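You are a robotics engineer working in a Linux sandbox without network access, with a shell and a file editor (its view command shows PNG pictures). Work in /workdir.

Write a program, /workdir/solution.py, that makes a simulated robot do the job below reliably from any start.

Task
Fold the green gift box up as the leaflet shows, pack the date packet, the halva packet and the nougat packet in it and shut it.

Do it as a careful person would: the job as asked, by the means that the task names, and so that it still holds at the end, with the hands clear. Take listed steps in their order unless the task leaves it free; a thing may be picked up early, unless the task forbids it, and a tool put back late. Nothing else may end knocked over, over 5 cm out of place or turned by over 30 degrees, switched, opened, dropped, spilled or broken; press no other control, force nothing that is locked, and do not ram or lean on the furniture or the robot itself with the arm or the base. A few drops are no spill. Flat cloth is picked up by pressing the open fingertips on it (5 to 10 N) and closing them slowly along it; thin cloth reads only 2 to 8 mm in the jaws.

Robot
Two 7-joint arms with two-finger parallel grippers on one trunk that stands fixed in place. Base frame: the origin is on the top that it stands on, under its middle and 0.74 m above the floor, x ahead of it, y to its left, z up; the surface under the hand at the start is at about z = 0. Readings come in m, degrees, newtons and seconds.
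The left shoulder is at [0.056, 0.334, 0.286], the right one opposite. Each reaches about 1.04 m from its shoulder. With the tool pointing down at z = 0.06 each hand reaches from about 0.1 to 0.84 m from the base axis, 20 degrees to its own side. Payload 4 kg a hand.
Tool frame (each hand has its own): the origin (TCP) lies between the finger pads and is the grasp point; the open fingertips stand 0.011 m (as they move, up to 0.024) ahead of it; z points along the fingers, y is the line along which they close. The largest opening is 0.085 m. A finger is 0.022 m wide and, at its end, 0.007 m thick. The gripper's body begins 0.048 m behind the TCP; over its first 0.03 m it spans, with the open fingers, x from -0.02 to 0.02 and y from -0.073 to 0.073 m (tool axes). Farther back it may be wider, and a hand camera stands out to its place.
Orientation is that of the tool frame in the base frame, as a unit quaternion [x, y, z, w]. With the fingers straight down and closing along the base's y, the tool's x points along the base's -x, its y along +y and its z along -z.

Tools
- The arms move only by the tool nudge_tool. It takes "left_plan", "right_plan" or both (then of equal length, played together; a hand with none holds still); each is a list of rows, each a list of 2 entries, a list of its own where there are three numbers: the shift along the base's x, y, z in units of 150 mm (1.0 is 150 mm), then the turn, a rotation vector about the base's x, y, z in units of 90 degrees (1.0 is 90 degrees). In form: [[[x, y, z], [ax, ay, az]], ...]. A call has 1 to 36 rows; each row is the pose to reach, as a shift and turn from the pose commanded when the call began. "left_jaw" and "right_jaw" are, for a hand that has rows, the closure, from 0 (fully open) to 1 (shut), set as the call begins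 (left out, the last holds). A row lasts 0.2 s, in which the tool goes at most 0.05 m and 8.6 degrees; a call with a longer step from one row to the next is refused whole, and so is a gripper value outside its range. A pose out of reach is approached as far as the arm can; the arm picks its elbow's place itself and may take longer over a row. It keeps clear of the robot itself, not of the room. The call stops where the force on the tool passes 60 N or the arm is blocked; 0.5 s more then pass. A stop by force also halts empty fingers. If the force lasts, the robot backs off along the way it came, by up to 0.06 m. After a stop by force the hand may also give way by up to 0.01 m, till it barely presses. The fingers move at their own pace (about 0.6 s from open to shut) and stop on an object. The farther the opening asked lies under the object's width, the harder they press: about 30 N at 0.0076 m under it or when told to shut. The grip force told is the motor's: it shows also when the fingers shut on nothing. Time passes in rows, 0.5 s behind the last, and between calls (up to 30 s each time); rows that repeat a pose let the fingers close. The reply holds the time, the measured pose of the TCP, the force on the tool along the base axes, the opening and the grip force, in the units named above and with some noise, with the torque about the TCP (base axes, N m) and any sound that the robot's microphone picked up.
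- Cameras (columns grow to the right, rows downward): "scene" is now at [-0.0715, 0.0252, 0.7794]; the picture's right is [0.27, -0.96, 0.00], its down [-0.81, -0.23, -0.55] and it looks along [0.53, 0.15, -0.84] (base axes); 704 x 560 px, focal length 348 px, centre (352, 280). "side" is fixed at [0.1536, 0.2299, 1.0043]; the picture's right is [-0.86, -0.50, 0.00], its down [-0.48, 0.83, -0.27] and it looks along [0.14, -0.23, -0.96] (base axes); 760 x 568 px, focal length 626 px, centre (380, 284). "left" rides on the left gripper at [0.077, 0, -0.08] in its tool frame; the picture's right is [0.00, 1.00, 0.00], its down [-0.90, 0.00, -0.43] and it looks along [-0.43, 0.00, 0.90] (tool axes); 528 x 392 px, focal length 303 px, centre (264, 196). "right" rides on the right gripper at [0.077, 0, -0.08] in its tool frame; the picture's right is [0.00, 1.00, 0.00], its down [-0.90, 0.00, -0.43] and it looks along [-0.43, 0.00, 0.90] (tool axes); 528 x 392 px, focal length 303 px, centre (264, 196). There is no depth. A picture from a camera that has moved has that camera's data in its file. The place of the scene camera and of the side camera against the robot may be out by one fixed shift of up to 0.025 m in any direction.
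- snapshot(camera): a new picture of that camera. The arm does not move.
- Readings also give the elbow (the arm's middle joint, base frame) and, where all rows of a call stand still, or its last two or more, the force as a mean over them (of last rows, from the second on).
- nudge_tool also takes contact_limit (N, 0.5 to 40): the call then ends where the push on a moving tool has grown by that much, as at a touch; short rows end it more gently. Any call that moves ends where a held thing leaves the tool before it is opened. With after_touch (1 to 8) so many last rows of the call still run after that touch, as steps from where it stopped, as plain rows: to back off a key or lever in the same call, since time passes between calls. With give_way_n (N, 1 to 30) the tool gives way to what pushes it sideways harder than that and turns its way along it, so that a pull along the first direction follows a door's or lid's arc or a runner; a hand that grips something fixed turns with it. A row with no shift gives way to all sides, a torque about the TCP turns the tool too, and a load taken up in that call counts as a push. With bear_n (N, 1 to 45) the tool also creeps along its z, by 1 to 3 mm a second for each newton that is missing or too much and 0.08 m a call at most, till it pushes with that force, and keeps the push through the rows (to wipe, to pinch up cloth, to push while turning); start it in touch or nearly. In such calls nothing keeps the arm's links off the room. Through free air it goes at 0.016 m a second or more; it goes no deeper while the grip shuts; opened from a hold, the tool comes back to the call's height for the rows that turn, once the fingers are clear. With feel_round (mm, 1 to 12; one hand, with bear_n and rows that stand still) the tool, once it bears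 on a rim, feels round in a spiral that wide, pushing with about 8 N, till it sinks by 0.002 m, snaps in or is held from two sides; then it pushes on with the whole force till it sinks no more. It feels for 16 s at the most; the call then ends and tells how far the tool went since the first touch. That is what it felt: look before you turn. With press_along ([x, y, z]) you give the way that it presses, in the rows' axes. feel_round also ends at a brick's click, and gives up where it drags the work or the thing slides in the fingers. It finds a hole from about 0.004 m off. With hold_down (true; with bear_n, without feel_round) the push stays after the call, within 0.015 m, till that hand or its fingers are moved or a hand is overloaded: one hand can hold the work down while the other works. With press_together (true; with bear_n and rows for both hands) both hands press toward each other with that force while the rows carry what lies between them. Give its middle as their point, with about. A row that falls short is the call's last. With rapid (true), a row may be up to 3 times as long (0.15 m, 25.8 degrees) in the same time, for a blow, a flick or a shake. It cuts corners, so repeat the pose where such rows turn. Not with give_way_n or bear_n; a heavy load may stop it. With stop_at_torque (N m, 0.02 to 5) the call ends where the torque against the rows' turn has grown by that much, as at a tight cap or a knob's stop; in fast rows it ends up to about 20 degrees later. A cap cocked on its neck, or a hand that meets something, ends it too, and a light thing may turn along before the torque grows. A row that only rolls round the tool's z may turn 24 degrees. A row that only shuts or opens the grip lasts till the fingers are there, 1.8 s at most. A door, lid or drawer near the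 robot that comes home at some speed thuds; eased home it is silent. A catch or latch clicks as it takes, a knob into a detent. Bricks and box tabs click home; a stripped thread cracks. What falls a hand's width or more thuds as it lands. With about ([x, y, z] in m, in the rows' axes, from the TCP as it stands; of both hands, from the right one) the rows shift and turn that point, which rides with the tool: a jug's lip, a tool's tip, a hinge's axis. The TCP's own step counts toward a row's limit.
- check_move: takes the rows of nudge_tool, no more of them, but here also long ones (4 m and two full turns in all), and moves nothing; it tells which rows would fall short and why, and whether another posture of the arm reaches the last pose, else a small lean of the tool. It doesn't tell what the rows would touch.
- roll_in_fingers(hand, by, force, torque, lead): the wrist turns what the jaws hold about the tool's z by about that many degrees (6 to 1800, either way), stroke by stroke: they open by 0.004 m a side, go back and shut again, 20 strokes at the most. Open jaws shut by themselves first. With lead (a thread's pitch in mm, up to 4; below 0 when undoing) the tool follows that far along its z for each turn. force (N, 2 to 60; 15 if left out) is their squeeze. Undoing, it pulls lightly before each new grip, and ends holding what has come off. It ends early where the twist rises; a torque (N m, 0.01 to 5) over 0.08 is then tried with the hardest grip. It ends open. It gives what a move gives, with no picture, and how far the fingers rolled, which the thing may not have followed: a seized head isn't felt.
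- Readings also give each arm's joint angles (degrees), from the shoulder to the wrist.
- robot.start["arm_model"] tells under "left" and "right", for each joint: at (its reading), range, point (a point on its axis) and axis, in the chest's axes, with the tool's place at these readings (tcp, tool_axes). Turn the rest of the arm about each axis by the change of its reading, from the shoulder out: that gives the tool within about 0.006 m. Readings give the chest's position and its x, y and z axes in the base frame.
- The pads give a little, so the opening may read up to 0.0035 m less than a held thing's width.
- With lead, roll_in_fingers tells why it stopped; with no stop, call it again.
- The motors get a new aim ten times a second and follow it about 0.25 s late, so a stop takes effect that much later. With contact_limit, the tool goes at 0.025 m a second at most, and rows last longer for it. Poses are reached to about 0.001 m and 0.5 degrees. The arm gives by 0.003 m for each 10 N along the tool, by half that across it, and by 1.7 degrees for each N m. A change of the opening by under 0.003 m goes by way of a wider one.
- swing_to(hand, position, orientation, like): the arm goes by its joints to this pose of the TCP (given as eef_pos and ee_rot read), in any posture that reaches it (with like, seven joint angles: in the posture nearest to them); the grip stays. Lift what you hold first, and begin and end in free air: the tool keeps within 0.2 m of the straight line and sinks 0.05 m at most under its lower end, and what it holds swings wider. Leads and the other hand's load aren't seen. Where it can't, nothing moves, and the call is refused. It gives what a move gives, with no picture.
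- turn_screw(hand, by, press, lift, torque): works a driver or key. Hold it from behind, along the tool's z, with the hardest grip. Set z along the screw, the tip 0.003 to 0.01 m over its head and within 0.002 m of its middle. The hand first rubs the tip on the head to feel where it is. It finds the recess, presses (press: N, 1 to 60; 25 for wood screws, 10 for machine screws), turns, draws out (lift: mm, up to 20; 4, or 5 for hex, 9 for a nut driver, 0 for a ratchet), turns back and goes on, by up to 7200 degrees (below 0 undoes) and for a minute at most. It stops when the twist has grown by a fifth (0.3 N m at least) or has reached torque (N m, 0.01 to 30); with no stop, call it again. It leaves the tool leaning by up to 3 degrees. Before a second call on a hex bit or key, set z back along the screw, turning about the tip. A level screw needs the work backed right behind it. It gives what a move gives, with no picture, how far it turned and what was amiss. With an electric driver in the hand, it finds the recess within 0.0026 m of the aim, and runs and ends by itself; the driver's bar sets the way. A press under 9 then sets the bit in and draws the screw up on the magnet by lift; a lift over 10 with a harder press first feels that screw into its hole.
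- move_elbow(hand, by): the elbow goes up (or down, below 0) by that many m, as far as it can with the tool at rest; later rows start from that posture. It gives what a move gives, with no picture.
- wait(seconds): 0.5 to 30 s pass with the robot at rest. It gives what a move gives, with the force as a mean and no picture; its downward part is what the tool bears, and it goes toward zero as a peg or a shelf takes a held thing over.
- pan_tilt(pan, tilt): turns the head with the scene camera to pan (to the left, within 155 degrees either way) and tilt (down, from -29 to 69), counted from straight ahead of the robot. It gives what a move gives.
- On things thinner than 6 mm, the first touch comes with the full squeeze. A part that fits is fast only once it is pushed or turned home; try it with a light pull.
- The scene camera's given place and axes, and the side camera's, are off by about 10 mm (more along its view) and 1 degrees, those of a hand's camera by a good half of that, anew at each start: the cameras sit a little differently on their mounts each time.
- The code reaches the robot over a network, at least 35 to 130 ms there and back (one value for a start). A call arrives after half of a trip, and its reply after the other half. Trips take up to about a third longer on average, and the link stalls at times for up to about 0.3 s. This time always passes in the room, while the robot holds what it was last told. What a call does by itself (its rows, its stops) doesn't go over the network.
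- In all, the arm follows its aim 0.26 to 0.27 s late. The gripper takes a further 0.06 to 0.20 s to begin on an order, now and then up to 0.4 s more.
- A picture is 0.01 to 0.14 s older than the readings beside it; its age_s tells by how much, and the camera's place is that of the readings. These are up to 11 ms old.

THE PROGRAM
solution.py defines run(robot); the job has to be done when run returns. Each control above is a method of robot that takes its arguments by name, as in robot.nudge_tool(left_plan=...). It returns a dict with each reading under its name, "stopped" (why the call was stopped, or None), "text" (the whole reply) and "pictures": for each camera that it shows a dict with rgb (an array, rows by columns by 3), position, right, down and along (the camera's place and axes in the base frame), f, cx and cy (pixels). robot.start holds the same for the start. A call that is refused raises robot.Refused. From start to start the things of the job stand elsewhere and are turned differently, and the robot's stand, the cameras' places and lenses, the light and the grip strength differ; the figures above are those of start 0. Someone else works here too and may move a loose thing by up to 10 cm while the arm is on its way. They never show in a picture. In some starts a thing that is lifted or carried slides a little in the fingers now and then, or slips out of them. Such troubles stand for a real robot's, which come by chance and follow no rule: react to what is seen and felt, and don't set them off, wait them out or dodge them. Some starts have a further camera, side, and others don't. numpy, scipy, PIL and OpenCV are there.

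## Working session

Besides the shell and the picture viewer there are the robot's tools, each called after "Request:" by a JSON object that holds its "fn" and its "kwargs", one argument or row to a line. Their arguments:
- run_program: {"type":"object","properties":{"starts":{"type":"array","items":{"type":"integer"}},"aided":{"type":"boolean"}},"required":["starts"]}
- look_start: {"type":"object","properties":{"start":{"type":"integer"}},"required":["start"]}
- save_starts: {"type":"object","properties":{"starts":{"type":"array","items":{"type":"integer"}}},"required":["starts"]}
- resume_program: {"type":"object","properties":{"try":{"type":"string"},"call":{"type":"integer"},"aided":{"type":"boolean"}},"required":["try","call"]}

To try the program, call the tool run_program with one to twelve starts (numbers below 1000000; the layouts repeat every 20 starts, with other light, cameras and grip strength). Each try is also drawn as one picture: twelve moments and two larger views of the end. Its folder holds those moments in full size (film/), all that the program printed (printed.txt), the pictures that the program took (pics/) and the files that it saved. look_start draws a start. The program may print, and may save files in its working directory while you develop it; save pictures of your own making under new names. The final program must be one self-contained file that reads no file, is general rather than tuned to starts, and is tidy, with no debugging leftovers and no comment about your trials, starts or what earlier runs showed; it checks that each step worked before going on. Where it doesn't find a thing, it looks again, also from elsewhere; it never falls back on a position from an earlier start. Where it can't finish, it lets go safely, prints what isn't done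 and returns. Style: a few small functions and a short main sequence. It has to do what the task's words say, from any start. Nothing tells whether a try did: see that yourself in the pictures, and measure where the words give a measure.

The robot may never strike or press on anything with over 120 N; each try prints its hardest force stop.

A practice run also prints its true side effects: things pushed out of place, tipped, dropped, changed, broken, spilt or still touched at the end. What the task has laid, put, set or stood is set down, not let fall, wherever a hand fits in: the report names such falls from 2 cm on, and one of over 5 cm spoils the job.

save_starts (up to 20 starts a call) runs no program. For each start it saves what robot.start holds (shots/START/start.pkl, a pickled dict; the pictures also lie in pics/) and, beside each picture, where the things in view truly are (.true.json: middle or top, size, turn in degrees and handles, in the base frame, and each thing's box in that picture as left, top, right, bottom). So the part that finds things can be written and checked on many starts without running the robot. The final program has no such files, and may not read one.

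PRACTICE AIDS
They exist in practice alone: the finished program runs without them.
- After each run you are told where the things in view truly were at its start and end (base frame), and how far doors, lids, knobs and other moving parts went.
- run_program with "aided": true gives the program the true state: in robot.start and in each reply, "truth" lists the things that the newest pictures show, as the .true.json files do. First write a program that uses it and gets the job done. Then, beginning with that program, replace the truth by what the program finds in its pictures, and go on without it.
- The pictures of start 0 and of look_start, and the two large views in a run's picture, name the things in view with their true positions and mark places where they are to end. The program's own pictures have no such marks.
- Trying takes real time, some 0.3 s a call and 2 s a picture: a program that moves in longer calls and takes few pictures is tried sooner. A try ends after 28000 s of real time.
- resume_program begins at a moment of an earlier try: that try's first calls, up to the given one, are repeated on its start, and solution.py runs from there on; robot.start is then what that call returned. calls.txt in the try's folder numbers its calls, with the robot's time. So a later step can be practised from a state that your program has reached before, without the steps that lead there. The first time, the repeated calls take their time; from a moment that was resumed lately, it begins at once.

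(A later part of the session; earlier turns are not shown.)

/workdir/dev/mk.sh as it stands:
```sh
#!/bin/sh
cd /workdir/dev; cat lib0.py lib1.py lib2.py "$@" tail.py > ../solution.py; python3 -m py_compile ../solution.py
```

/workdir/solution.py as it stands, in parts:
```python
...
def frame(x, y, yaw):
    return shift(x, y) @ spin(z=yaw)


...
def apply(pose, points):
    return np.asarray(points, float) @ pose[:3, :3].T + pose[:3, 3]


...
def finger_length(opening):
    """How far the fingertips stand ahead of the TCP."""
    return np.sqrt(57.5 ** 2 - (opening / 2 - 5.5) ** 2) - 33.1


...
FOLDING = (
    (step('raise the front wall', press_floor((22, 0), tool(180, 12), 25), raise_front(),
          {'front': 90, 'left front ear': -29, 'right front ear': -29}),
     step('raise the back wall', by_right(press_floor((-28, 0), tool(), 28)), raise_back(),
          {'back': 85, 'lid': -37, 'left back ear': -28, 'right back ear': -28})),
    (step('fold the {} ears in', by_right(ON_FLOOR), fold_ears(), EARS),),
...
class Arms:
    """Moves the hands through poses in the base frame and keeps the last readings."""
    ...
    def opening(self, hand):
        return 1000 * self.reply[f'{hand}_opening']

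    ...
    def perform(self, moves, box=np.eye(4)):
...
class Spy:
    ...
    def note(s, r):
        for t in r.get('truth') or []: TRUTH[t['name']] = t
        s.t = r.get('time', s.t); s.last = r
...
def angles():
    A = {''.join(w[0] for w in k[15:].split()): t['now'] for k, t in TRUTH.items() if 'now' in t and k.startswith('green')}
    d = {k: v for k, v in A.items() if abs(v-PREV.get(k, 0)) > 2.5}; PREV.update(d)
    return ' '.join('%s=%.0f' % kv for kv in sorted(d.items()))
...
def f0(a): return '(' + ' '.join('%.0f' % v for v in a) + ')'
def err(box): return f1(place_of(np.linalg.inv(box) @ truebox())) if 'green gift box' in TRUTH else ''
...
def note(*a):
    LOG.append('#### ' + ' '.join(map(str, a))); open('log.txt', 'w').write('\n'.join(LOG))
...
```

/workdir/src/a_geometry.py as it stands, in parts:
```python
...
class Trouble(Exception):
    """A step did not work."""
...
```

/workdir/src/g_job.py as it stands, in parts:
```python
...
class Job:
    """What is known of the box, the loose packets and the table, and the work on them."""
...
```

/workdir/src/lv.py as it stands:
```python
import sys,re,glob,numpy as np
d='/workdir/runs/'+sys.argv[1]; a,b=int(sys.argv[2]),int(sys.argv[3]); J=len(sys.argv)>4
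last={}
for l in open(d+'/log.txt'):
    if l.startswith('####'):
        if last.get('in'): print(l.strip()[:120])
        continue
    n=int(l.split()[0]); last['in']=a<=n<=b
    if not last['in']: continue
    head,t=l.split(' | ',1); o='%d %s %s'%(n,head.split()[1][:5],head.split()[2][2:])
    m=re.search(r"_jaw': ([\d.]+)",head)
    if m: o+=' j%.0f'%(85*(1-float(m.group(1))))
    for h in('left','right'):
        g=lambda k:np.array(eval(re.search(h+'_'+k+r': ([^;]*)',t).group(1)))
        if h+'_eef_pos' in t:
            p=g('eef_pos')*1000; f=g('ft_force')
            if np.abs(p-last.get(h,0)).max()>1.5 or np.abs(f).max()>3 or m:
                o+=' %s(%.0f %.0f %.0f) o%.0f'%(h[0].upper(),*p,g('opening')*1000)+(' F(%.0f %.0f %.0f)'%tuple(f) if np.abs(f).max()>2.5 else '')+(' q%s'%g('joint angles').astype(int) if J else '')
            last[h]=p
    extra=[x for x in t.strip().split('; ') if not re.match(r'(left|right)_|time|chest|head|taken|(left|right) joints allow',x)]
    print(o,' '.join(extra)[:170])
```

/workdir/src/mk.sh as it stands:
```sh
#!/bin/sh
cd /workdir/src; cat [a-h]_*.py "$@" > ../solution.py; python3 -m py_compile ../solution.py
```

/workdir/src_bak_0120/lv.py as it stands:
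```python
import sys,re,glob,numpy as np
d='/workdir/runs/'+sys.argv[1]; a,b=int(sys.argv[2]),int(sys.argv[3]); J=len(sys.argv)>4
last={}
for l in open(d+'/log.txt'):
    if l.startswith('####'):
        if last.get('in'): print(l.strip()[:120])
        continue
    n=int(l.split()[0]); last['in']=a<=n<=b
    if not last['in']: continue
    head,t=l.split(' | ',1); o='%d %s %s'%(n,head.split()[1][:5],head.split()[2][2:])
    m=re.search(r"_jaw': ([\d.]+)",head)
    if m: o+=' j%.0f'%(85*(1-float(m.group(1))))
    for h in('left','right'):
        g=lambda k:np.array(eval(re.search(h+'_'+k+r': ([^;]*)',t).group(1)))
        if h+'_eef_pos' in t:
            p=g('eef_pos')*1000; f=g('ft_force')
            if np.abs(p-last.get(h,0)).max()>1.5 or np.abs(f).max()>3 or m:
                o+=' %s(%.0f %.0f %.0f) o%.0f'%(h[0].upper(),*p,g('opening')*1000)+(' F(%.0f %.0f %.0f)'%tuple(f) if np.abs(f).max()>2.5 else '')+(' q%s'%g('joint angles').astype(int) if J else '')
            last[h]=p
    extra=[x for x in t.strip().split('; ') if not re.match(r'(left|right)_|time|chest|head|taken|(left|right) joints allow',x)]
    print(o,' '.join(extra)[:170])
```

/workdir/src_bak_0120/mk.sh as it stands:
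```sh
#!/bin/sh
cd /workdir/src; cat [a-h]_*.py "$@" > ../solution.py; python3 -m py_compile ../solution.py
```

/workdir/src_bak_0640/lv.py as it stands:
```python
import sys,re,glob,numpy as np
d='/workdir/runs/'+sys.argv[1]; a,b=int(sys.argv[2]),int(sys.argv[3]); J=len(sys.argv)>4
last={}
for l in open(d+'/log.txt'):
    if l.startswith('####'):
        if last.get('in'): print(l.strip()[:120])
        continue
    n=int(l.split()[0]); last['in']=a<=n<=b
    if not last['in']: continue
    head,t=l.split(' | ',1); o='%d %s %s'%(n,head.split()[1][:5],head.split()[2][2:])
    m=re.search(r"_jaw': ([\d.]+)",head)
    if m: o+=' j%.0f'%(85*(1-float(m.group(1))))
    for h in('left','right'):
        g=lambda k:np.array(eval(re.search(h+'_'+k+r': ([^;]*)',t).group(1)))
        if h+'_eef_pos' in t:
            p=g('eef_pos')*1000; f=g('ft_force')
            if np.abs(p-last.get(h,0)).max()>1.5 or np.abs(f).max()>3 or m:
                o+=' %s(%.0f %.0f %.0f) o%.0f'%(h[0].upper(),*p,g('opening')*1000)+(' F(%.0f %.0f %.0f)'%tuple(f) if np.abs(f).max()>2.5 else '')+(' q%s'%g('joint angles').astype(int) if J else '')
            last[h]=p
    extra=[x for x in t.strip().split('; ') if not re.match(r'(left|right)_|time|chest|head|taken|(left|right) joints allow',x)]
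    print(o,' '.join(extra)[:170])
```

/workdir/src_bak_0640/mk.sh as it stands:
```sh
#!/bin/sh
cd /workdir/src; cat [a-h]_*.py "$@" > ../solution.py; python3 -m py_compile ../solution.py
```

View /workdir/runs/071_start110/film.png

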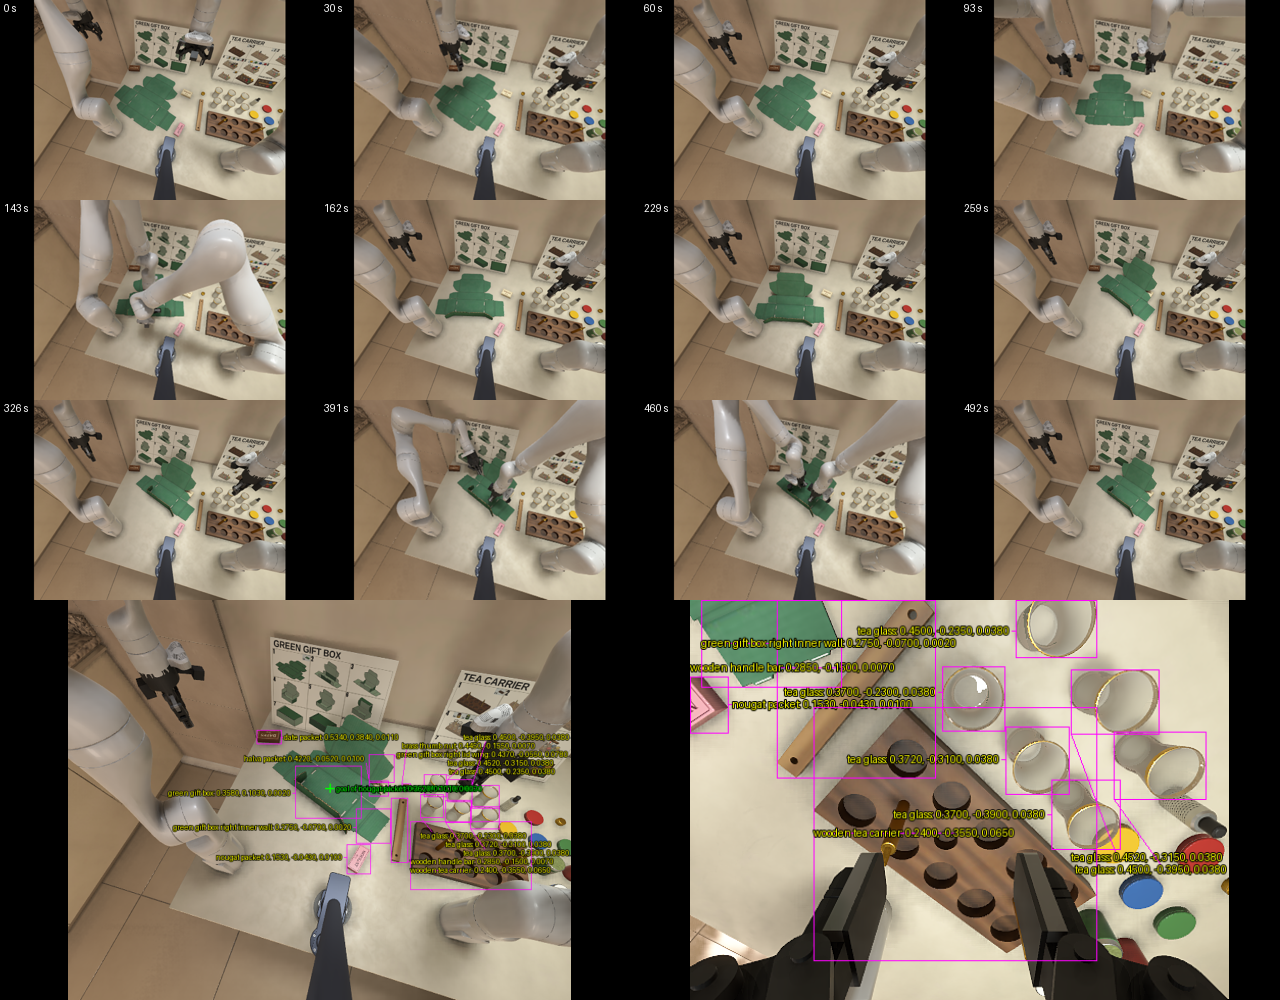

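```bash
cd /workdir/src; python3 lv.py 071_start110 28 82 q; ls ../runs/071_start110/pics
```

```text
28 snaps None 
29 nudge 80.5 j0 L(404 286 24) o0 F(2 3 9) q[ -2  36 -13 125  23  20  78] R(330 -250 250) o85 q[ 19   0   3 117   0  62  28] 
30 nudge 83.9 j0 L(404 285 24) o0 F(3 3 8) q[ -2  36 -13 125  23  20  78] R(329 60 26) o0 F(0 -3 8) q[ 48  44 -11 100  13  35   3] 
31 nudge 87.2 L(336 310 24) o0 F(3 0 5) q[  0  32  -3 138  10  10  57] R(406 86 27) o0 F(-4 -2 11) q[ 37  51 -22  85  24  46  39] 
32 nudge 89.5 L(272 379 247) o0 q[-21  -8  -7 125  -1  62  87] R(407 86 27) o0 F(-2 -2 10) q[ 37  51 -22  85  24  46  39] 
33 nudge 91.9 R(397 -9 245) o0 q[ 23  27 -30  87  14  69  51] 
34 nudge 92.8 
35 nudge 95.0 L(350 521 250) o0 q[-30   9   3 107   0  63  79] R(329 -250 251) o0 q[  2   0 -14 117   0  61  28] 
36 swing 96.4 
37 swing 97.6 
#### tow (255 160 18)
38 snaps None 
39 nudge 114.0 j4 L(272 173 52) o4 q[ 26  29  -1 131 -14  29 -27] R(330 -250 250) o0 q[  2   0 -14 116   0  62  28] 
40 nudge 114.9 L(272 172 29) o3 F(0 1 4) q[ 25  33  -2 132 -15  24 -25] 
41 nudge 116.7 L(272 172 28) o2 F(-2 -0 23) q[ 25  33  -2 132 -16  23 -25] 
42 snaps None 
43 nudge 123.2 j85 L(272 172 28) o2 F(-2 -0 24) q[ 25  33  -2 132 -16  23 -25] R(120 111 119) o84 q[ 57  37 -38 101  29  51  78] 
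44 nudge 124.5 j85 L(272 172 28) o2 F(-2 -1 24) q[ 25  33  -2 132 -16  23 -25] R(113 136 19) o84 q[ 64  49 -31 100  36  41  72] 
45 nudge 127.9 L(273 173 28) o1 F(0 -0 25) q[ 25  33  -2 132 -16  23 -25] R(123 138 11) o85 F(-6 -3 1) q[ 61  50 -32 100  39  41  77] 
46 nudge 131.0 L(274 173 28) o0 F(2 1 26) q[ 25  33  -2 132 -16  23 -25] R(172 150 53) o85 F(-4 -1 1) q[ 76  43 -18 102  50  43  63] 
47 nudge 132.8 L(274 173 28) o0 F(1 3 25) q[ 25  33  -2 132 -16  23 -25] R(211 160 34) o85 F(-9 -6 18) q[ 73  46 -16 101  53  40  64] 
48 wait 143.4 L(275 173 28) o0 F(1 2 25) q[ 25  33  -2 132 -16  23 -25] R(214 161 28) o85 F(-3 -2 9) q[ 73  46 -16 101  53  39  65] 
49 nudge 145.9 L(275 173 28) o0 F(2 1 25) q[ 25  33  -2 132 -16  23 -25] R(158 146 50) o85 q[ 80  43 -16 104  53  42  57] 
50 nudge 148.2 L(275 173 28) o0 F(1 1 24) q[ 25  33  -2 132 -16  23 -25] R(173 17 245) o85 q[ 34  17 -48 104  15  64 105] 
51 nudge 149.3 L(272 173 60) o4 q[ 27  28   0 131 -14  30 -27] stopped in row 3 (left hand): the held thing left the tool the commanded pose is now the measured one
52 nudge 150.9 L(270 172 248) o4 q[ 29   4   1 115  -8  69 -37] 
53 nudge 151.7 
54 nudge 156.2 L(350 522 251) o4 q[-10   9  27 108  -5  63  84] R(330 -250 249) o85 q[  1   1 -14 116   0  62  28] 
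55 swing 158.6 L(350 520 250) o4 q[-40   9  -7 107   1  63  76] 
56 swing 159.9 
#### attempt
57 snaps None 
#### 57 t160 raise the front wall: (249 167 13) e  (1 9 17) c0
58 snaps None 
59 nudge 180.8 j4 L(350 520 250) o4 q[-40   9  -7 107   1  63  76] R(220 161 130) o4 q[ 46  46 -44  85  34  62  95] 
60 nudge 181.8 j4 L(350 520 250) o4 q[-40   9  -7 107   1  63  76] R(221 160 53) o4 q[ 48  52 -40  89  39  52  91] 
61 nudge 182.7 R(222 162 28) o4 q[ 49  54 -38  90  40  50  90] 
62 nudge 184.5 R(223 162 26) o0 F(-1 -10 28) q[ 49  54 -38  90  41  49  90] 
63 snaps None 
64 nudge 190.2 j85 L(544 235 16) o85 q[ -6  50 -28  95  33  42 133] R(223 162 26) o0 F(-1 -10 27) q[ 49  54 -38  90  41  49  90] 
65 nudge 194.1 L(533 238 13) o85 F(7 5 0) q[ -5  49 -26  98  32  39 128] R(222 162 26) o0 F(-2 -7 27) q[ 49  54 -38  90  41  49  90] 
66 nudge 197.7 L(394 202 193) o85 q[-14  32 -42  98  10  71 136] R(222 163 26) o0 F(-2 -8 27) q[ 49  54 -38  90  41  49  90] 
67 nudge 199.1 j4 L(375 199 211) o20 q[-14  30 -43  98   8  75 136] R(222 163 26) o0 F(-2 -7 26) q[ 49  54 -38  90  41  49  90] 
68 nudge 204.1 L(375 198 219) o4 q[ 11  23  -3  98  -8  76 -10] R(222 163 26) o0 F(-1 -7 28) q[ 49  54 -38  90  41  49  90] 
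69 nudge 205.4 L(333 189 204) o0 q[ 13  22  -1 104 -11  75 -23] R(222 163 26) o0 F(-2 -6 27) q[ 49  54 -38  90  41  49  90] 
70 nudge 206.6 j85 L(327 188 193) o84 q[ 14  23  -2 106 -12  72 -23] R(222 163 26) o0 F(-1 -6 27) q[ 49  54 -38  90  41  49  90] 
71 nudge 211.2 L(338 195 74) o85 q[ -4  37 -11 117 -20  47   5] stops so far: 1, the hardest at 60 N stopped in row 20 (right hand): the force on the tool passed its limit at 60 N (the readings are from after the stop) the commanded p
72 nudge 212.1 j85 L(338 194 74) o85 q[ -4  37 -11 117 -21  47   6] R(222 165 27) o4 q[ 49  54 -38  90  41  49  89] stops so far: 1, the hardest at 60 N stopped in row 2 (right hand): the held thing left the tool the commanded pose is now the measured one
73 nudge 213.3 j85 L(338 195 93) o85 q[ -4  34 -11 116 -20  50   4] R(221 165 27) o4 q[ 49  54 -38  90  41  49  89] stops so far: 1, the hardest at 60 N
74 nudge 215.9 j85 L(338 195 245) o85 q[ -5  17 -11 106 -19  76  -3] R(221 165 27) o4 q[ 49  54 -38  90  41  49  89] stops so far: 1, the hardest at 60 N
75 nudge 217.6 j19 L(338 195 244) o85 q[ -5  17 -11 106 -19  76  -3] R(222 165 47) o19 q[ 49  52 -39  89  40  51  90] stops so far: 1, the hardest at 60 N
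76 nudge 220.8 j49 L(338 195 244) o85 q[ -5  17 -11 106 -19  76  -3] R(222 166 245) o49 q[ 46  39 -48  74  29  77 100] stops so far: 1, the hardest at 60 N
77 nudge 221.7 stops so far: 1, the hardest at 60 N
78 nudge 226.1 L(350 520 249) o85 q[-35   9  -1 107   0  63  78] R(329 -250 250) o49 q[  2   0 -14 117   0  62  28] stops so far: 1, the hardest at 60 N
79 swing 227.2 stops so far: 1, the hardest at 60 N
80 swing 228.4 stops so far: 1, the hardest at 60 N
#### recovered
#### attempt
81 snaps None 
#### 81 t228 raise the back wall: (212 160 12) e  (5 5 11) c0
82 snaps None 
000_left.json
000_left.png
000_right.json
000_right.png
000_scene.json
000_scene.png
000_side.json
000_side.png
007_scene.json
007_scene.png
009_left.json
009_left.png
012_left.json
012_left.png
014_left.json
014_left.png
022_right.json
022_right.png
024_right.json
024_right.png
027_right.json
027_right.png
033_scene.json
033_scene.png
034_scene.json
034_scene.png
035_scene.json
035_scene.png
048_scene.json
048_scene.png
053_scene.json
053_scene.png
073_scene.json
073_scene.png
074_scene.json
074_scene.png
080_scene.json
080_scene.png
101_scene.json
101_scene.png
102_scene.json
102_scene.png
113_scene.json
113_scene.png
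119_scene.json
119_scene.png
136_scene.json
136_scene.png
137_scene.json
137_scene.png
147_scene.json
147_scene.png
152_scene.json
152_scene.png
169_scene.json
169_scene.png
170_scene.json
170_scene.png
175_scene.json
175_scene.png
191_scene.json
191_scene.png
```

```bash
cd /workdir/runs/071_start110; sed -n 58,84p calls.txt | cut -c1-150; grep "^71 \|^66 \|^65 " log.txt | cut -c1-1200; python3 -c "
from PIL import Image
a=[Image.open(f'pics/{n}_scene.png').crop((150,120,450,420)).resize((600,600),Image.LANCZOS) for n in ('080','101')]
o=Image.new('RGB',(1200,600)); [o.paste(i,(600*k,0)) for k,i in enumerate(a)]; o.save('/workdir/v/a.png')"
```

```text
58 162.2 s snapshot
59 180.8 s nudge_tool
60 181.8 s nudge_tool
61 182.7 s nudge_tool
62 184.5 s nudge_tool
63 184.6 s snapshot
64 190.2 s nudge_tool
65 194.1 s nudge_tool
66 197.7 s nudge_tool
67 199.1 s nudge_tool
68 204.1 s nudge_tool
69 205.4 s nudge_tool
70 206.6 s nudge_tool
71 211.2 s nudge_tool
72 212.1 s nudge_tool
73 213.3 s nudge_tool
74 215.9 s nudge_tool
75 217.6 s nudge_tool
76 220.8 s nudge_tool
77 221.7 s nudge_tool
78 226.1 s nudge_tool
79 227.2 s swing_to
80 228.4 s swing_to
81 228.5 s snapshot
82 230.4 s snapshot
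83 244.9 s nudge_tool
84 246.8 s nudge_tool
65 nudge_tool t=194.1 {} | time: 194.1; left_eef_pos: [0.5334, 0.2381, 0.0127]; left_ee_rot: [-0.117, 0.993, 0.002, 0.002]; left_ft_force: [6.9, 4.6, 0.2]; left_wrist_torque: [-0.07, 0.03, -0.13]; left_opening: 0.0849; left_gripper_force: 0.0; left_joint angles: [-5.7, 49.6, -26.7, 98.4, 32.6, 39.9, 128.1]; left_elbow: [0.375, 0.366, 0.5606]; right_eef_pos: [0.2223, 0.1625, 0.0264]; right_ee_rot: [-0.12, 0.993, 0.005, -0.002]; right_ft_force: [-1.9, -7.3, 27.4]; right_still pressing with: 28; right_wrist_torque: [-0.16, 0.03, 0.03]; right_opening: 0.0; right_gripper_force: 32.9; right_joint angles: [49.4, 54.4, -38.6, 90.5, 41.2, 49.6, 90.2]; right_elbow: [0.2853, -0.0775, 0.5352]; left joints allow a turn about the tool's z of: [70.0, -320.0]; chest position: [-0.0, 0.0, 0.2858]; chest axes: [[1.0, 0.0, 0.0002], [0.0, 1.0, 0.0002], [-0.0002, -0.0002, 1.0]]; head pan, tilt: [15.3, 62.1]
66 nudge_tool t=197.7 {} | time: 197.7; left_eef_pos: [0.3941, 0.2024, 0.1928]; left_ee_rot: [-0.114, 0.981, -0.017, -0.153]; left_ft_force: [1.2, 0.1, -0.2]; left_wrist_torque: [0.04, 0.05, 0.0]; left_opening: 0.0849; left_gripper_force: 0.1; left_joint angles: [-14.3, 32.0, -42.4, 98.2, 10.4, 71.7, 136.1]; left_elbow: [0.2718, 0.3902, 0.647]; right_eef_pos: [0.2221, 0.1627, 0.0264]; right_ee_rot: [-0.119, 0.993, 0.003, 0.0]; right_ft_force: [-2.2, -8.0, 27.3]; right_still pressing with: 28; right_wrist_torque: [-0.13, 0.03, -0.01]; right_opening: 0.0; right_gripper_force: 33.1; right_joint angles: [49.6, 54.4, -38.5, 90.3, 41.2, 49.9, 90.0]; right_elbow: [0.2869, -0.0739, 0.5339]; left joints allow a turn about the tool's z of: [100.0, -360.0]; chest position: [-0.0, 0.0, 0.2858]; chest axes: [[1.0, 0.0, 0.0002], [0.0, 1.0, 0.0001], [-0.0002,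 -0.0001, 1.0]]; head pan, tilt: [15.3, 62.1]
71 nudge_tool t=211.2 {} | time: 211.2; left_eef_pos: [0.3376, 0.1947, 0.0739]; left_ee_rot: [0.967, 0.04, -0.188, 0.168]; left_ft_force: [0.5, -0.3, 0.1]; left_wrist_torque: [0.0, 0.07, -0.03]; left_opening: 0.0852; left_gripper_force: 0.7; left_joint angles: [-4.2, 37.0, -11.7, 117.2, -20.7, 47.6, 5.8]; left_elbow: [0.3103, 0.3545, 0.6236]; right_eef_pos: [0.2216, 0.1633, 0.027]; right_ee_rot: [-0.119, 0.993, 0.006, 0.002]; right_ft_force: [-0.1, -0.6, 0.7]; right_wrist_torque: [-0.05, 0.04, 0.0]; right_opening: 0.0; right_gripper_force: 8.9; right_joint angles: [49.8, 54.1, -38.3, 90.7, 41.5, 49.3, 89.6]; right_elbow: [0.2841, -0.0772, 0.5357]; left joints allow a turn about the tool's z of: [270.0, -220.0]; chest position: [0.0001, 0.0, 0.2858]; chest axes: [[1.0, 0.0001, 0.0], [-0.0001, 1.0, 0.0], [0.0, 0.0, 1.0]]; head pan, tilt: [15.3, 62.1]; stops so far: 1, the hardest at 60 N; stopped in row 20 (right hand): the force on the tool passed its limit at 60 N (the readings are from after the stop); the commanded pose is now the measured one
```

View /workdir/v/a.png

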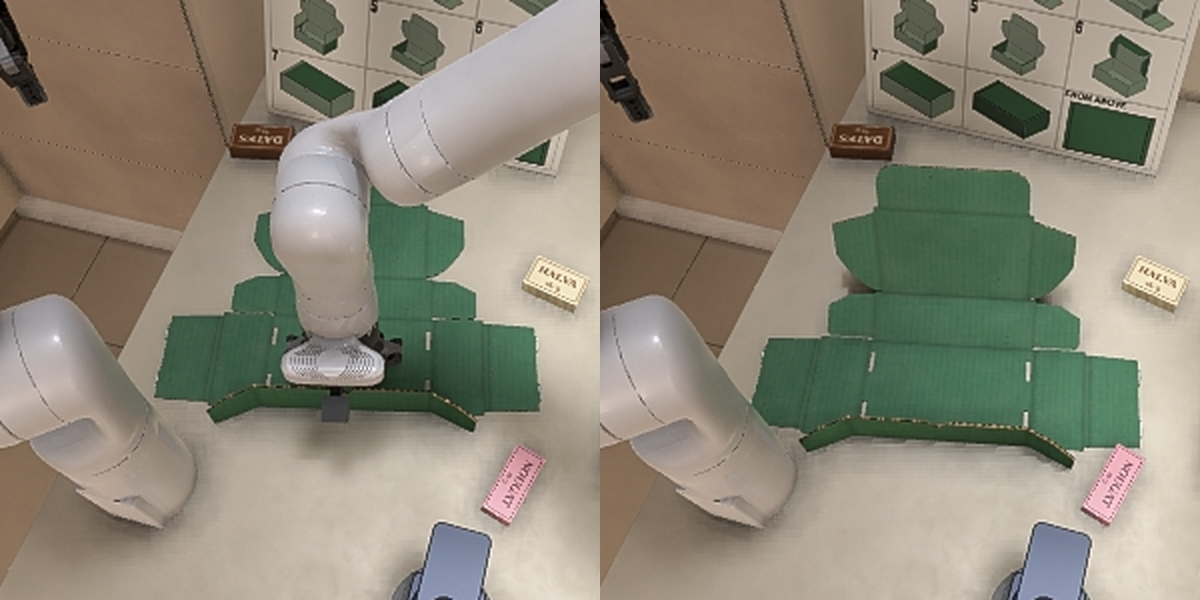

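```bash
cd /workdir/src; python3 - <<'EOF'
import pickle,numpy as np
S=pickle.load(open('../runs/071_start110/state_057.pkl','rb'))
b=S['box']; p=[b[0,3],b[1,3],np.degrees(np.arctan2(b[1,0],b[0,0]))]
open('x5.py','w').write('''
def run(robot):
    robot = Spy(robot); A = Arms(robot); box = frame(*%r); k = 0
    def see(tag):
        for c in ('scene', 'left'): cv2.imwrite('s_%%s_%%s.png' %% (tag, c), robot.snapshot(camera=c)['pictures'][c]['rgb'][..., ::-1])
        print(tag, f0(apply(np.linalg.inv(box) @ A.pose('left'), (0, 0, finger_length(A.opening('left'))))), f0(A.reply['left_ft_force']), f0(A.reply['right_ft_force']), err(box), angles())
    try:
        for m, move in enumerate(FOLDING[0][1].work[:8]):
            if m == 0: A.perform([move], box); continue
            if m == 6:
                for i, pose in enumerate(move.path):
                    A.perform([move._replace(path=[pose])], box)
                    if i in (5, 6, 9, 12): see('%%d_%%02d' %% (m, i))
            else:
                A.perform([move], box); see(str(m))
    except Trouble as t:
        print(t); see('stop')
    note('end')
''' % ([float(v) for v in p],))
print(p)
EOF
python3 - <<'EOF'
import sys; sys.path.insert(0,'/workdir')
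import solution as s
for i,m in enumerate(s.FOLDING[0][1].work): print(i,len(m.path),m.opening)
EOF
```

```text
[np.float64(248.7523120123943), np.float64(167.49611494594538), np.float64(13.439635529134327)]
0 3 85
1 7 None
2 8 None
3 1 4
4 4 None
5 3 85
6 13 None
7 4 None
8 5 None
9 3 None
10 1 None
```

```bash
cd /workdir/src; ./mk.sh z_dev.py x5.py; echo ok
```

```text
ok
```

Request:
{"fn": "resume_program", "kwargs": {
  "try": "071_start110",
  "call": 63,
  "aided": true
}}

```text
start 110: the program ran to its end; ended at 235 s after 42 calls; force stops 1, the hardest at 60 N; side effects: gift box is still touched; gift box front is still touched; picture: runs/072_start110/film.png
truly, at the start (base frame, m): green gift box middle [0.25, 0.214, 0.002], turned -110.0 degrees; date packet middle [0.534, 0.384, 0.011], turned 102.0 degrees; green gift box inside top [0.254, 0.212, 0.003], turned -110.0 degrees; halva packet middle [0.413, -0.046, 0.01], turned -104.0 degrees; nougat packet middle [0.153, -0.043, 0.01], turned 163.0 degrees; green gift box right lid wing middle [0.379, 0.053, 0.002], turned to 0.0 degrees (shut 90.0, open 0.0); green gift box right back ear middle [0.291, 0.071, 0.002], turned to 0.0 degrees (shut 90.0, open 0.0); brass thumb nut middle [0.445, -0.155, 0.007], turned 0.0 degrees; green gift box left inner wall middle [0.314, 0.394, 0.002], turned to 0.0 degrees (shut 90.0, open 0.0); wooden handle bar middle [0.285, -0.15, 0.007], turned 0.0 degrees; green gift box lid middle [0.414, 0.155, 0.002], turned to -0.0 degrees (shut 90.0, open 0.0); tea glass middle [0.37, -0.23, 0.038], turned 0.0 degrees; green gift box tuck flap middle [0.492, 0.128, 0.002], turned to -0.0 degrees (shut 90.0, open 0.0); tea glass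 middle [0.45, -0.235, 0.038], turned 0.0 degrees; green gift box right wall top middle [0.196, 0.063, 0.002], turned to 0.0 degrees (shut 90.0, open 0.0); green gift box right inner wall middle [0.186, 0.033, 0.002], turned to 0.0 degrees (shut 90.0, open 0.0)
truly, at the end (base frame, m): green gift box middle [0.305, 0.182, 0.002], turned -76.0 degrees; date packet middle [0.534, 0.384, 0.011], turned 102.0 degrees; green gift box inside top [0.309, 0.183, 0.003], turned -76.0 degrees; halva packet middle [0.421, -0.048, 0.01], turned -113.0 degrees; nougat packet middle [0.153, -0.043, 0.01], turned 163.0 degrees; green gift box front wall middle [0.22, 0.161, 0.002], turned to 0.0 degrees (shut 90.0, open 0.0); green gift box back wall middle [0.39, 0.204, 0.002], turned to 0.2 degrees (shut 90.0, open 0.0); green gift box left front ear middle [0.191, 0.279, 0.002], turned to 0.1 degrees (shut 90.0, open 0.0); green gift box right front ear middle [0.25, 0.044, 0.002], turned to 0.0 degrees (shut 90.0, open 0.0); green gift box right outer wall middle [0.336, 0.059, 0.002], turned to 0.2 degrees (shut 90.0, open 0.0); green gift box left outer wall middle [0.273, 0.306, 0.002], turned to 0.2 degrees (shut 90.0, open 0.0); green gift box right wall top middle [0.344, 0.027, 0.002], turned to 0.0 degrees (shut 90.0, open 0.0); green gift box right back ear middle [0.418, 0.086, 0.002], turned to 0.0 degrees (shut 90.0, open 0.0); green gift box left wall top middle [0.265, 0.337, 0.002], turned to -0.0 degrees (shut 90.0, open 0.0); green gift box left back ear middle [0.359, 0.321, 0.002], turned to 0.2 degrees (shut 90.0, open 0.0); green gift box right inner wall middle [0.352, -0.003, 0.002], turned to 0.0 degrees (shut 90.0, open 0.0)
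truly, parts that move: green gift box right lid wing turns from 90 (shut) to 0 (open) degrees: 0 at the start, -0.1 to 0.1 on the way, 0.1 at the end; green gift box right back ear turns from 90 (shut) to 0 (open) degrees: 0 at the start, 0 to 0 on the way, 0 at the end; green gift box left inner wall turns from 90 (shut) to 0 (open) degrees: 0 at the start, 0 to 0 on the way, 0 at the end; green gift box lid turns from 90 (shut) to 0 (open) degrees: -0 at the start, -1.2 to 0.1 on the way, -1 at the end; green gift box tuck flap turns from 90 (shut) to 0 (open) degrees: -0 at the start, -0 to 1.6 on the way, 1.6 at the end; green gift box right wall top turns from 90 (shut) to 0 (open) degrees: 0 at the start, 0 to 0 on the way, 0 at the end; green gift box right inner wall turns from 90 (shut) to 0 (open) degrees: 0 at the start, 0 to 0 on the way, 0 at the end; green gift box left wall top turns from 90 (shut) to 0 (open) degrees: 0 at the start, 0 to 0 on the way, -0 at the end
1 (291 -1 3) (2 -0 5) (-3 -7 28) (58.1 1.0 0.6) 
2 (145 -0 182) (0 0 0) (-2 -7 28) (58.1 1.0 0.6) 
3 (121 -0 187) (-1 -0 0) (-2 -7 27) (58.1 1.0 0.6) 
4 (76 0 182) (-0 -1 0) (-2 -7 27) (58.1 1.0 0.6) 
5 (76 1 182) (-0 0 -0) (-1 -7 27) (58.1 1.0 0.6) 
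6_05 (75 0 151) (-1 -0 0) (-2 -7 28) (58.1 1.0 0.6) 
6_06 (69 0 73) (0 0 0) (-2 -7 27) (58.1 1.0 0.6) 
6_09 (71 -2 57) (-1 -0 1) (-3 -7 27) (58.1 1.0 0.6) 
6_12 (71 -1 41) (-0 1 -0) (-3 -7 28) (58.1 1.0 0.6) 
7 (31 -1 7) (9 3 15) (-4 -10 28) (58.1 1.0 0.6)
```

```bash
cd /workdir/src; cat > x5.py <<'EOF'

class Done(Exception): pass
_attempt = Job.attempt
def attempt(job, hold, work):
    if work is not FOLDING[0][1].work: return _attempt(job, hold, work)
    A, box, robot = job.arms, job.box, job.arms.robot
    def see(tag):
        for c in ('scene', 'left', 'side'):
            with suppress(Exception): cv2.imwrite('s_%s_%s.png' % (tag, c), robot.snapshot(camera=c)['pictures'][c]['rgb'][..., ::-1])
        print(tag, f0(apply(np.linalg.inv(box) @ A.pose('left'), (0, 0, finger_length(A.opening('left'))))), f0(A.reply['left_ft_force']), f0(A.reply['right_ft_force']), err(box), angles())
    A.perform(hold, box)
    try:
        for m, move in enumerate(work[:8]):
            if m == 0: A.perform([move], box); continue
            if m == 6:
                for a, b in ((0, 6), (6, 7), (7, 10), (10, 13)):
                    A.perform([move._replace(path=move.path[a:b])], box); see('%d_%02d' % (m, b))
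            else:
                A.perform([move], box); see(str(m))
    except Trouble as t:
        print(t); see('stop')
    raise Trouble('done')
Job.attempt = attempt
EOF
./mk.sh z_dev.py x5.py
```

```text
(no output)
```

Request:
{"fn": "run_program", "kwargs": {
  "starts": [110],
  "aided": true
}}

```text
start 110: the program ran to its end; ended at 229 s after 110 calls; force stops 0; side effects: gift box flap is still touched; picture: runs/073_start110/film.png
truly, at the start (base frame, m): green gift box middle [0.25, 0.214, 0.002], turned -110.0 degrees; date packet middle [0.534, 0.384, 0.011], turned 102.0 degrees; green gift box inside top [0.254, 0.212, 0.003], turned -110.0 degrees; halva packet middle [0.413, -0.046, 0.01], turned -104.0 degrees; nougat packet middle [0.153, -0.043, 0.01], turned 163.0 degrees; green gift box right lid wing middle [0.379, 0.053, 0.002], turned to 0.0 degrees (shut 90.0, open 0.0); green gift box right back ear middle [0.291, 0.071, 0.002], turned to 0.0 degrees (shut 90.0, open 0.0); brass thumb nut middle [0.445, -0.155, 0.007], turned 0.0 degrees; green gift box left inner wall middle [0.314, 0.394, 0.002], turned to 0.0 degrees (shut 90.0, open 0.0); wooden handle bar middle [0.285, -0.15, 0.007], turned 0.0 degrees; green gift box lid middle [0.414, 0.155, 0.002], turned to -0.0 degrees (shut 90.0, open 0.0); tea glass middle [0.37, -0.23, 0.038], turned 0.0 degrees; green gift box tuck flap middle [0.492, 0.128, 0.002], turned to -0.0 degrees (shut 90.0, open 0.0); tea glass middle [0.45, -0.235, 0.038], turned 0.0 degrees; green gift box right wall top middle [0.196, 0.063, 0.002], turned to 0.0 degrees (shut 90.0, open 0.0); green gift box right inner wall middle [0.186, 0.033, 0.002], turned to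 0.0 degrees (shut 90.0, open 0.0)
truly, at the end (base frame, m): green gift box middle [0.177, 0.147, 0.002], turned -73.0 degrees; date packet middle [0.534, 0.384, 0.011], turned 102.0 degrees; green gift box inside top [0.181, 0.149, 0.003], turned -73.0 degrees; halva packet middle [0.413, -0.046, 0.01], turned -104.0 degrees; nougat packet middle [0.134, -0.047, 0.01], turned 160.0 degrees; green gift box tuck flap middle [0.268, 0.175, 0.191], turned to -0.9 degrees (shut 90.0, open 0.0); green gift box lid middle [0.242, 0.167, 0.113], turned to -29.8 degrees (shut 90.0, open 0.0); green gift box right lid wing middle [0.273, 0.063, 0.114], turned to 0.0 degrees (shut 90.0, open 0.0); green gift box left lid wing middle [0.211, 0.271, 0.114], turned to -0.0 degrees (shut 90.0, open 0.0); green gift box back wall middle [0.229, 0.163, 0.03], turned to 100.6 degrees (shut 90.0, open 0.0); green gift box front wall middle [0.118, 0.13, 0.03], turned to 85.2 degrees (shut 90.0, open 0.0); green gift box right back ear middle [0.275, 0.053, 0.031], turned to -28.4 degrees (shut 90.0, open 0.0); green gift box left back ear middle [0.207, 0.279, 0.031], turned to -28.4 degrees (shut 90.0, open 0.0); green gift box right outer wall middle [0.214, 0.025, 0.002], turned to 0.2 degrees (shut 90.0, open 0.0); green gift box right front ear middle [0.141, 0.013, 0.028], turned to -26.5 degrees (shut 90.0, open 0.0); green gift box left outer wall middle [0.141, 0.27, 0.002], turned to 0.2 degrees (shut 90.0, open 0.0)
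truly, parts that move: green gift box right lid wing turns from 90 (shut) to 0 (open) degrees: 0 at the start, 0 to 0 on the way, 0 at the end; green gift box right back ear turns from 90 (shut) to 0 (open) degrees: 0 at the start, -53.1 to 0.1 on the way, -28.4 at the end; green gift box left inner wall turns from 90 (shut) to 0 (open) degrees: 0 at the start, 0 to 0 on the way, -0 at the end; green gift box lid turns from 90 (shut) to 0 (open) degrees: -0 at the start, -73.4 to 40.2 on the way, -29.8 at the end; green gift box tuck flap turns from 90 (shut) to 0 (open) degrees: -0 at the start, -1.4 to 4.6 on the way, -0.9 at the end; green gift box right wall top turns from 90 (shut) to 0 (open) degrees: 0 at the start, 0 to 0 on the way, -0 at the end; green gift box right inner wall turns from 90 (shut) to 0 (open) degrees: 0 at the start, 0 to 0 on the way, 0 at the end; green gift box left wall top turns from 90 (shut) to 0 (open) degrees: 0 at the start, 0 to 0 on the way, -0 at the end
1 (294 2 1) (6 5 1) (-2 -8 28) (-0.6 1.1 0.3) l=3
2 (145 1 183) (1 1 0) (-2 -8 28) (-0.4 2.1 0.3) bw=40 l=38 tf=4
3 (123 2 191) (2 0 1) (-2 -7 29) (-0.4 2.1 0.3) bw=49
4 (77 1 183) (1 0 0) (-2 -6 27) (-0.4 2.1 0.3) bw=59
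5 (76 2 183) (2 -0 -0) (-2 -6 28) (-0.4 2.1 0.3) bw=63
6_06 (76 1 152) (0 0 0) (-2 -7 27) (-0.4 2.1 0.3) bw=66 l=33 tf=1
6_07 (72 1 75) (3 0 3) (-1 -6 27) (-0.4 2.1 0.3) bw=82 l=29 tf=-1
6_10 (73 -2 58) (4 -2 -1) (-2 -7 28) (-0.4 2.1 0.3) bw=87 l=19
6_13 (72 1 42) (5 -0 1) (-3 -5 26) (-0.4 2.1 0.3) 
7 (30 1 17) (9 5 35) (-5 -8 29) (-0.4 2.1 0.3) bw=153 l=-73 lbe=-53 rbe=-53
Stopped: done. Not done: raise the back wall, fold the left ears in, fold the right ears in, fold the right side, fold the left side, fold the left wing, fold the right wing, fold the flap, pack the date packet, pack the halva packet, pack the nougat packet, shut the lid.
```

```bash
cd /workdir/runs; cat 069_start73/printed.txt | cut -c1-170; ls 073_start110; python3 -c "
from PIL import Image
import glob
n=['2','4','5','6_06','6_07','6_10']
c='side' if glob.glob('073_start110/s_2_side.png') else 'scene'
o=Image.new('RGB',(1500,760))
for k,t in enumerate(n):
    o.paste(Image.open(f'073_start110/s_{t}_{c}.png').resize((500,380)),(500*(k%3),380*(k//3)))
o.save('/workdir/v/a.png')"
```

```text
  27 search nougat (92 63 16)
  39 grip date left 0.90 (0.1 0.5 0.0)
  38 aside date (170 0 -60) 1.1
  58 grip nougat right 0.85 (1.1 0.3 1.0)
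  57 aside nougat (90 80 -150) 0.0
7 c120 tip (292 -0 8) F (5 1 0) e (-1.8 1.0 0.1) 
8 c123 tip (295 1 7) F (4 1 1) e (-1.8 1.0 0.1) 
9 c126 tip (295 2 1) F (4 4 -0) e (-1.8 1.0 0.1) 
10 c129 tip (292 1 0) F (3 4 0) e (-1.8 1.0 0.1) 
11 c132 tip (290 1 13) F (2 2 0) e (-1.8 1.0 0.1) bw=4 l=4
12 c135 tip (285 1 33) F (4 1 0) e (-1.8 1.0 0.1) bw=7 l=7
13 c138 tip (277 1 54) F (3 2 -1) e (-1.8 1.0 0.1) bw=10 l=10 tf=3
14 c141 tip (266 1 80) F (2 1 -1) e (-1.8 1.0 0.1) bw=15 l=13
15 c144 tip (247 0 113) F (2 0 0) e (-1.8 1.0 0.1) bw=24
16 c147 tip (221 1 143) F (0 0 -1) e (-1.8 1.0 0.1) bw=34
17 c150 tip (193 -0 168) F (0 1 -1) e (-1.8 1.0 0.1) bw=44
18 c153 tip (148 0 191) F (0 0 -1) e (-1.8 1.0 0.1) bw=58
19 c156 tip (123 -0 189) F (1 0 0) e (-1.8 1.0 0.1) bw=68 l=9
20 c160 tip (121 -0 195) F (0 1 -0) e (-1.8 1.0 0.1) bw=70
21 c163 tip (121 -1 196) F (0 0 -0) e (-1.8 1.0 0.1) 
22 c166 tip (121 -1 196) F (0 1 -0) e (-1.8 1.0 0.1) 
23 c169 tip (76 -1 184) F (1 1 0) e (-1.8 1.0 0.1) bw=82
24 c172 tip (76 -1 184) F (0 0 0) e (-1.8 1.0 0.1) 
25 c175 tip (76 -1 184) F (1 -1 -1) e (-1.8 1.0 0.1) 
26 c178 tip (76 -1 184) F (1 0 -0) e (-1.8 1.0 0.1) 
27 c181 tip (81 -2 185) F (1 1 1) e (-1.8 1.0 0.1) 
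The box is folded, packed and shut.
calls.txt
film
film.png
log.txt
pics
printed.txt
s_1_left.png
s_1_scene.png
s_1_side.png
s_2_left.png
s_2_scene.png
s_2_side.png
s_3_left.png
s_3_scene.png
s_3_side.png
s_4_left.png
s_4_scene.png
s_4_side.png
s_5_left.png
s_5_scene.png
s_5_side.png
s_6_06_left.png
s_6_06_scene.png
s_6_06_side.png
s_6_07_left.png
s_6_07_scene.png
s_6_07_side.png
s_6_10_left.png
s_6_10_scene.png
s_6_10_side.png
s_6_13_left.png
s_6_13_scene.png
s_6_13_side.png
s_7_left.png
s_7_scene.png
s_7_side.png
solution.py
state_027.pkl
state_057.pkl
```

View /workdir/v/a.png

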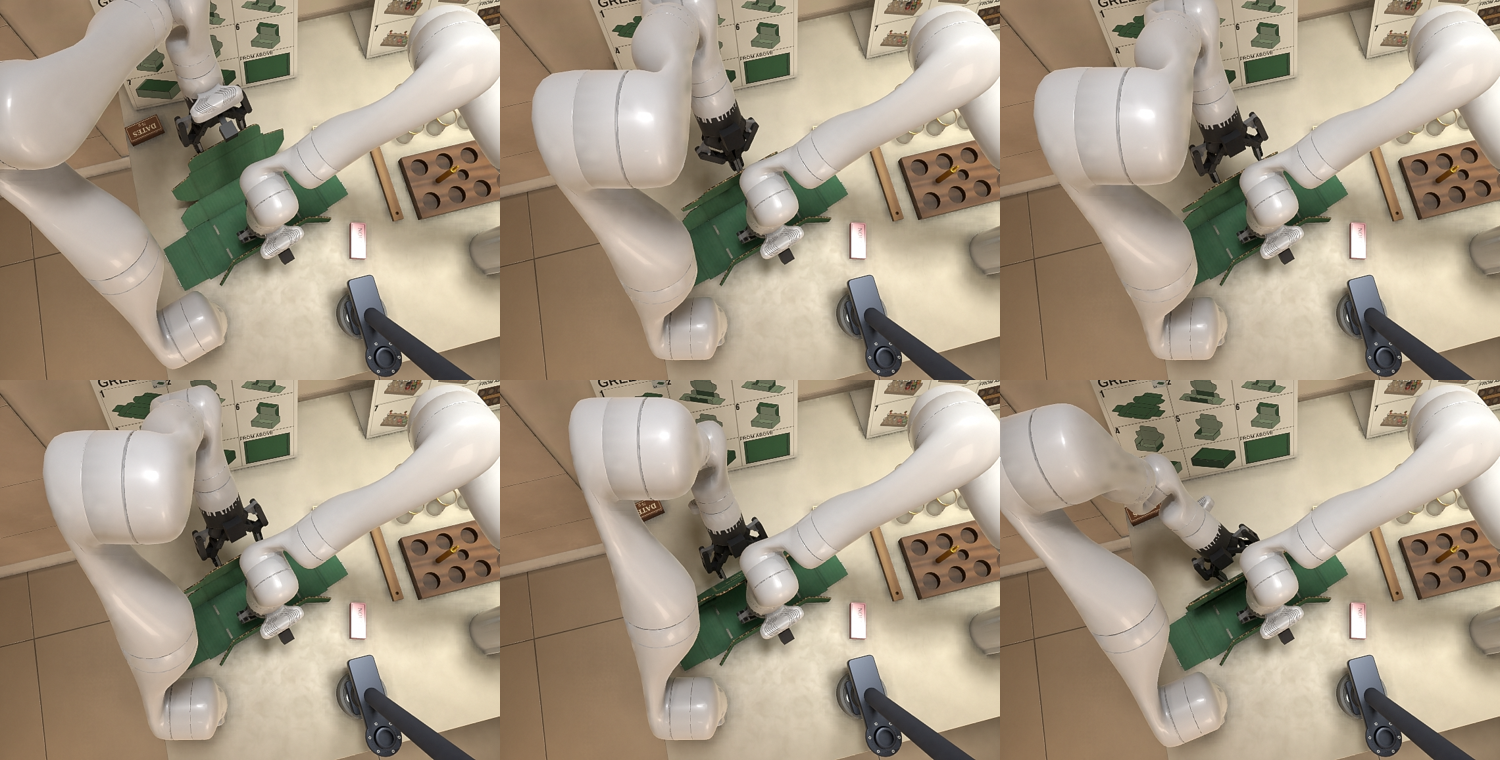

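```bash
cd /workdir; grep -n -A6 "223.5" src_bak_0120/d_steps.py | cut -c1-190; for r in 065_start68 065_start79 068_start56 069_start73; do grep -h -A2 "223.5, 85" runs/$r/solution.py | tail -2 | cut -c1-170; done; ls runs | grep -E "^06[0-9]" | tr '\n' ' '; grep -l "raise the back wall" runs/06*/printed.txt; for f in runs/06[0-9]*/log.txt runs/07[01]*/log.txt; do echo -n "$f "; grep -h "#### .*raise the back wall" $f | cut -d: -f2- | cut -c1-100 | tr '\n' ' '; echo; done
```

```text
114:    crease = Crease(origin, 223.5, 85, 180)
115-    yield from crease.get_under('left', 4, 14)
116-    rising = ((7, 3, 4), (12, 3, 8), (18, 3, 12), (25, 3, 15), (35, 2, 15), (45, 2, 15), (55, 1, 15), (68, 1, 18))
117-    yield Move('left', [crease.carry(angle, 14, press, lean) for angle, press, lean in rising], step=25)
118-    x, z = crease.face(75, 198.5)
119-    yield Move('left', [Crease(origin, 0, 0, 180).tips((x, z), lean=20)], SHUT)
120-    turning = [origin @ at((x - 10, 0, z + 3), tool(yaw, -20)) for yaw in (240, 300, 360)]
    yield from crease.get_under('left', 4, 14)
    rising = ((7, 3, 4), (12, 3, 8), (18, 3, 12), (25, 3, 15), (35, 2, 15), (45, 2, 15), (55, 1, 15), (68, 1, 18))
    yield from crease.get_under('left', 4, 14)
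    rising = ((7, 3, 4), (12, 3, 8), (18, 3, 12), (25, 3, 15), (35, 2, 15), (45, 2, 15), (55, 1, 15), (68, 1, 18))
    yield from crease.get_under('left', 4, 14)
    rising = ((7, 3, 4), (12, 3, 8), (18, 3, 12), (25, 3, 15), (35, 2, 15), (45, 2, 15), (55, 1, 15), (68, 1, 18))
    yield from crease.get_under('left', 4, 14)
    rising = ((7, 3, 4), (12, 3, 8), (18, 3, 12), (25, 3, 15), (35, 2, 15), (45, 2, 15), (55, 1, 15), (68, 1, 18))
060_start21 061_start21 062_start21 063_start42 063_start48 063_start54 063_start56 064_start56 065_start60 065_start64 065_start68 065_start69 065_start73 065_start79 066_start68 067_start79 068_start56 069_start73 runs/063_start48/printed.txt
runs/065_start73/printed.txt
runs/060_start21/log.txt 
runs/061_start21/log.txt 
runs/062_start21/log.txt 
runs/063_start42/log.txt  (292 87 -1) e(-0.7 -0.7 0.2) bw=84 l=-36 lbe=-23 rbe=-23 (159 800 1534 10791) c0  
runs/063_start48/log.txt 
runs/063_start54/log.txt  (299 255 34) e(-1.5 -0.2 0.3) bw=85 l=-38 lbe=-28 rbe=-28 (277 1068 2726 16124) c0  
runs/063_start56/log.txt  (287 129 -2) e(-1.2 -0.0 0.0) bw=84 l=-36 lbe=-25 rbe=-25 (47 830 1388 10705) c0  
runs/064_start56/log.txt 
runs/065_start60/log.txt  (291 102 -0) e(-1.1 0.6 0.2) bw=86 l=-36 lbe=-29 rbe=-29 (769 1725 2571 15515) c0  
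runs/065_start64/log.txt  (303 65 18) e(0.4 -1.3 -0.2) bw=84 l=-36 lbe=-26 rbe=-26 (52 779 1884 12938) c0  
runs/065_start68/log.txt  (275 115 -0) e(-1.2 1.5 -0.6) bw=85 l=-36 lbe=-29 rbe=-29 (61 939 1597 11516) c0  
runs/065_start69/log.txt  (304 214 28) e(-0.1 -0.1 -0.4) bw=84 l=-37 lbe=-26 rbe=-26 (41 504 1689 10902) c0  
runs/065_start73/log.txt 
runs/065_start79/log.txt  (289 97 -0) e(-0.7 0.5 0.1) bw=85 l=-35 lbe=-26 rbe=-26 (145 1215 1928 13166) c0  
runs/066_start68/log.txt 
runs/067_start79/log.txt 
runs/068_start56/log.txt 
runs/069_start73/log.txt  (325 208 29) e(-3.2 0.6 0.1) bw=38 l=0 () c0  
runs/070_start71/log.txt  (286 91 2) e(0.0 -0.6 -0.0) bw=85 l=-37 lbe=-27 rbe=-27 (55 1077 2389 16195) c0  
runs/070_start75/log.txt  (241 137 10) e(-0.8 -1.2 0.3) bw=86 l=-38 lbe=-30 rbe=-30 (168 1431 2122 16360) c0  
runs/070_start88/log.txt  (260 117 -0) e(-1.3 0.3 0.4) bw=85 l=-37 lbe=-28 rbe=-28 (341 1766 2142 17202) c0  
runs/070_start93/log.txt  (320 212 29) e(0.0 0.1 -0.3) bw=85 l=-38 lbe=-29 rbe=-29 (139 830 2386 14445) c0  
runs/071_start100/log.txt  (275 104 -0) e  (1 8 15) c0  
runs/071_start101/log.txt  (292 97 -1) e  (0 7 15) c0  
runs/071_start109/log.txt  (294 195 19) e  (0 5 17) c0  
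runs/071_start110/log.txt  (212 160 12) e  (5 5 11) c0  
runs/071_start114/log.txt 
runs/071_start117/log.txt  (268 192 16) e  (1 7 16) c0  
```

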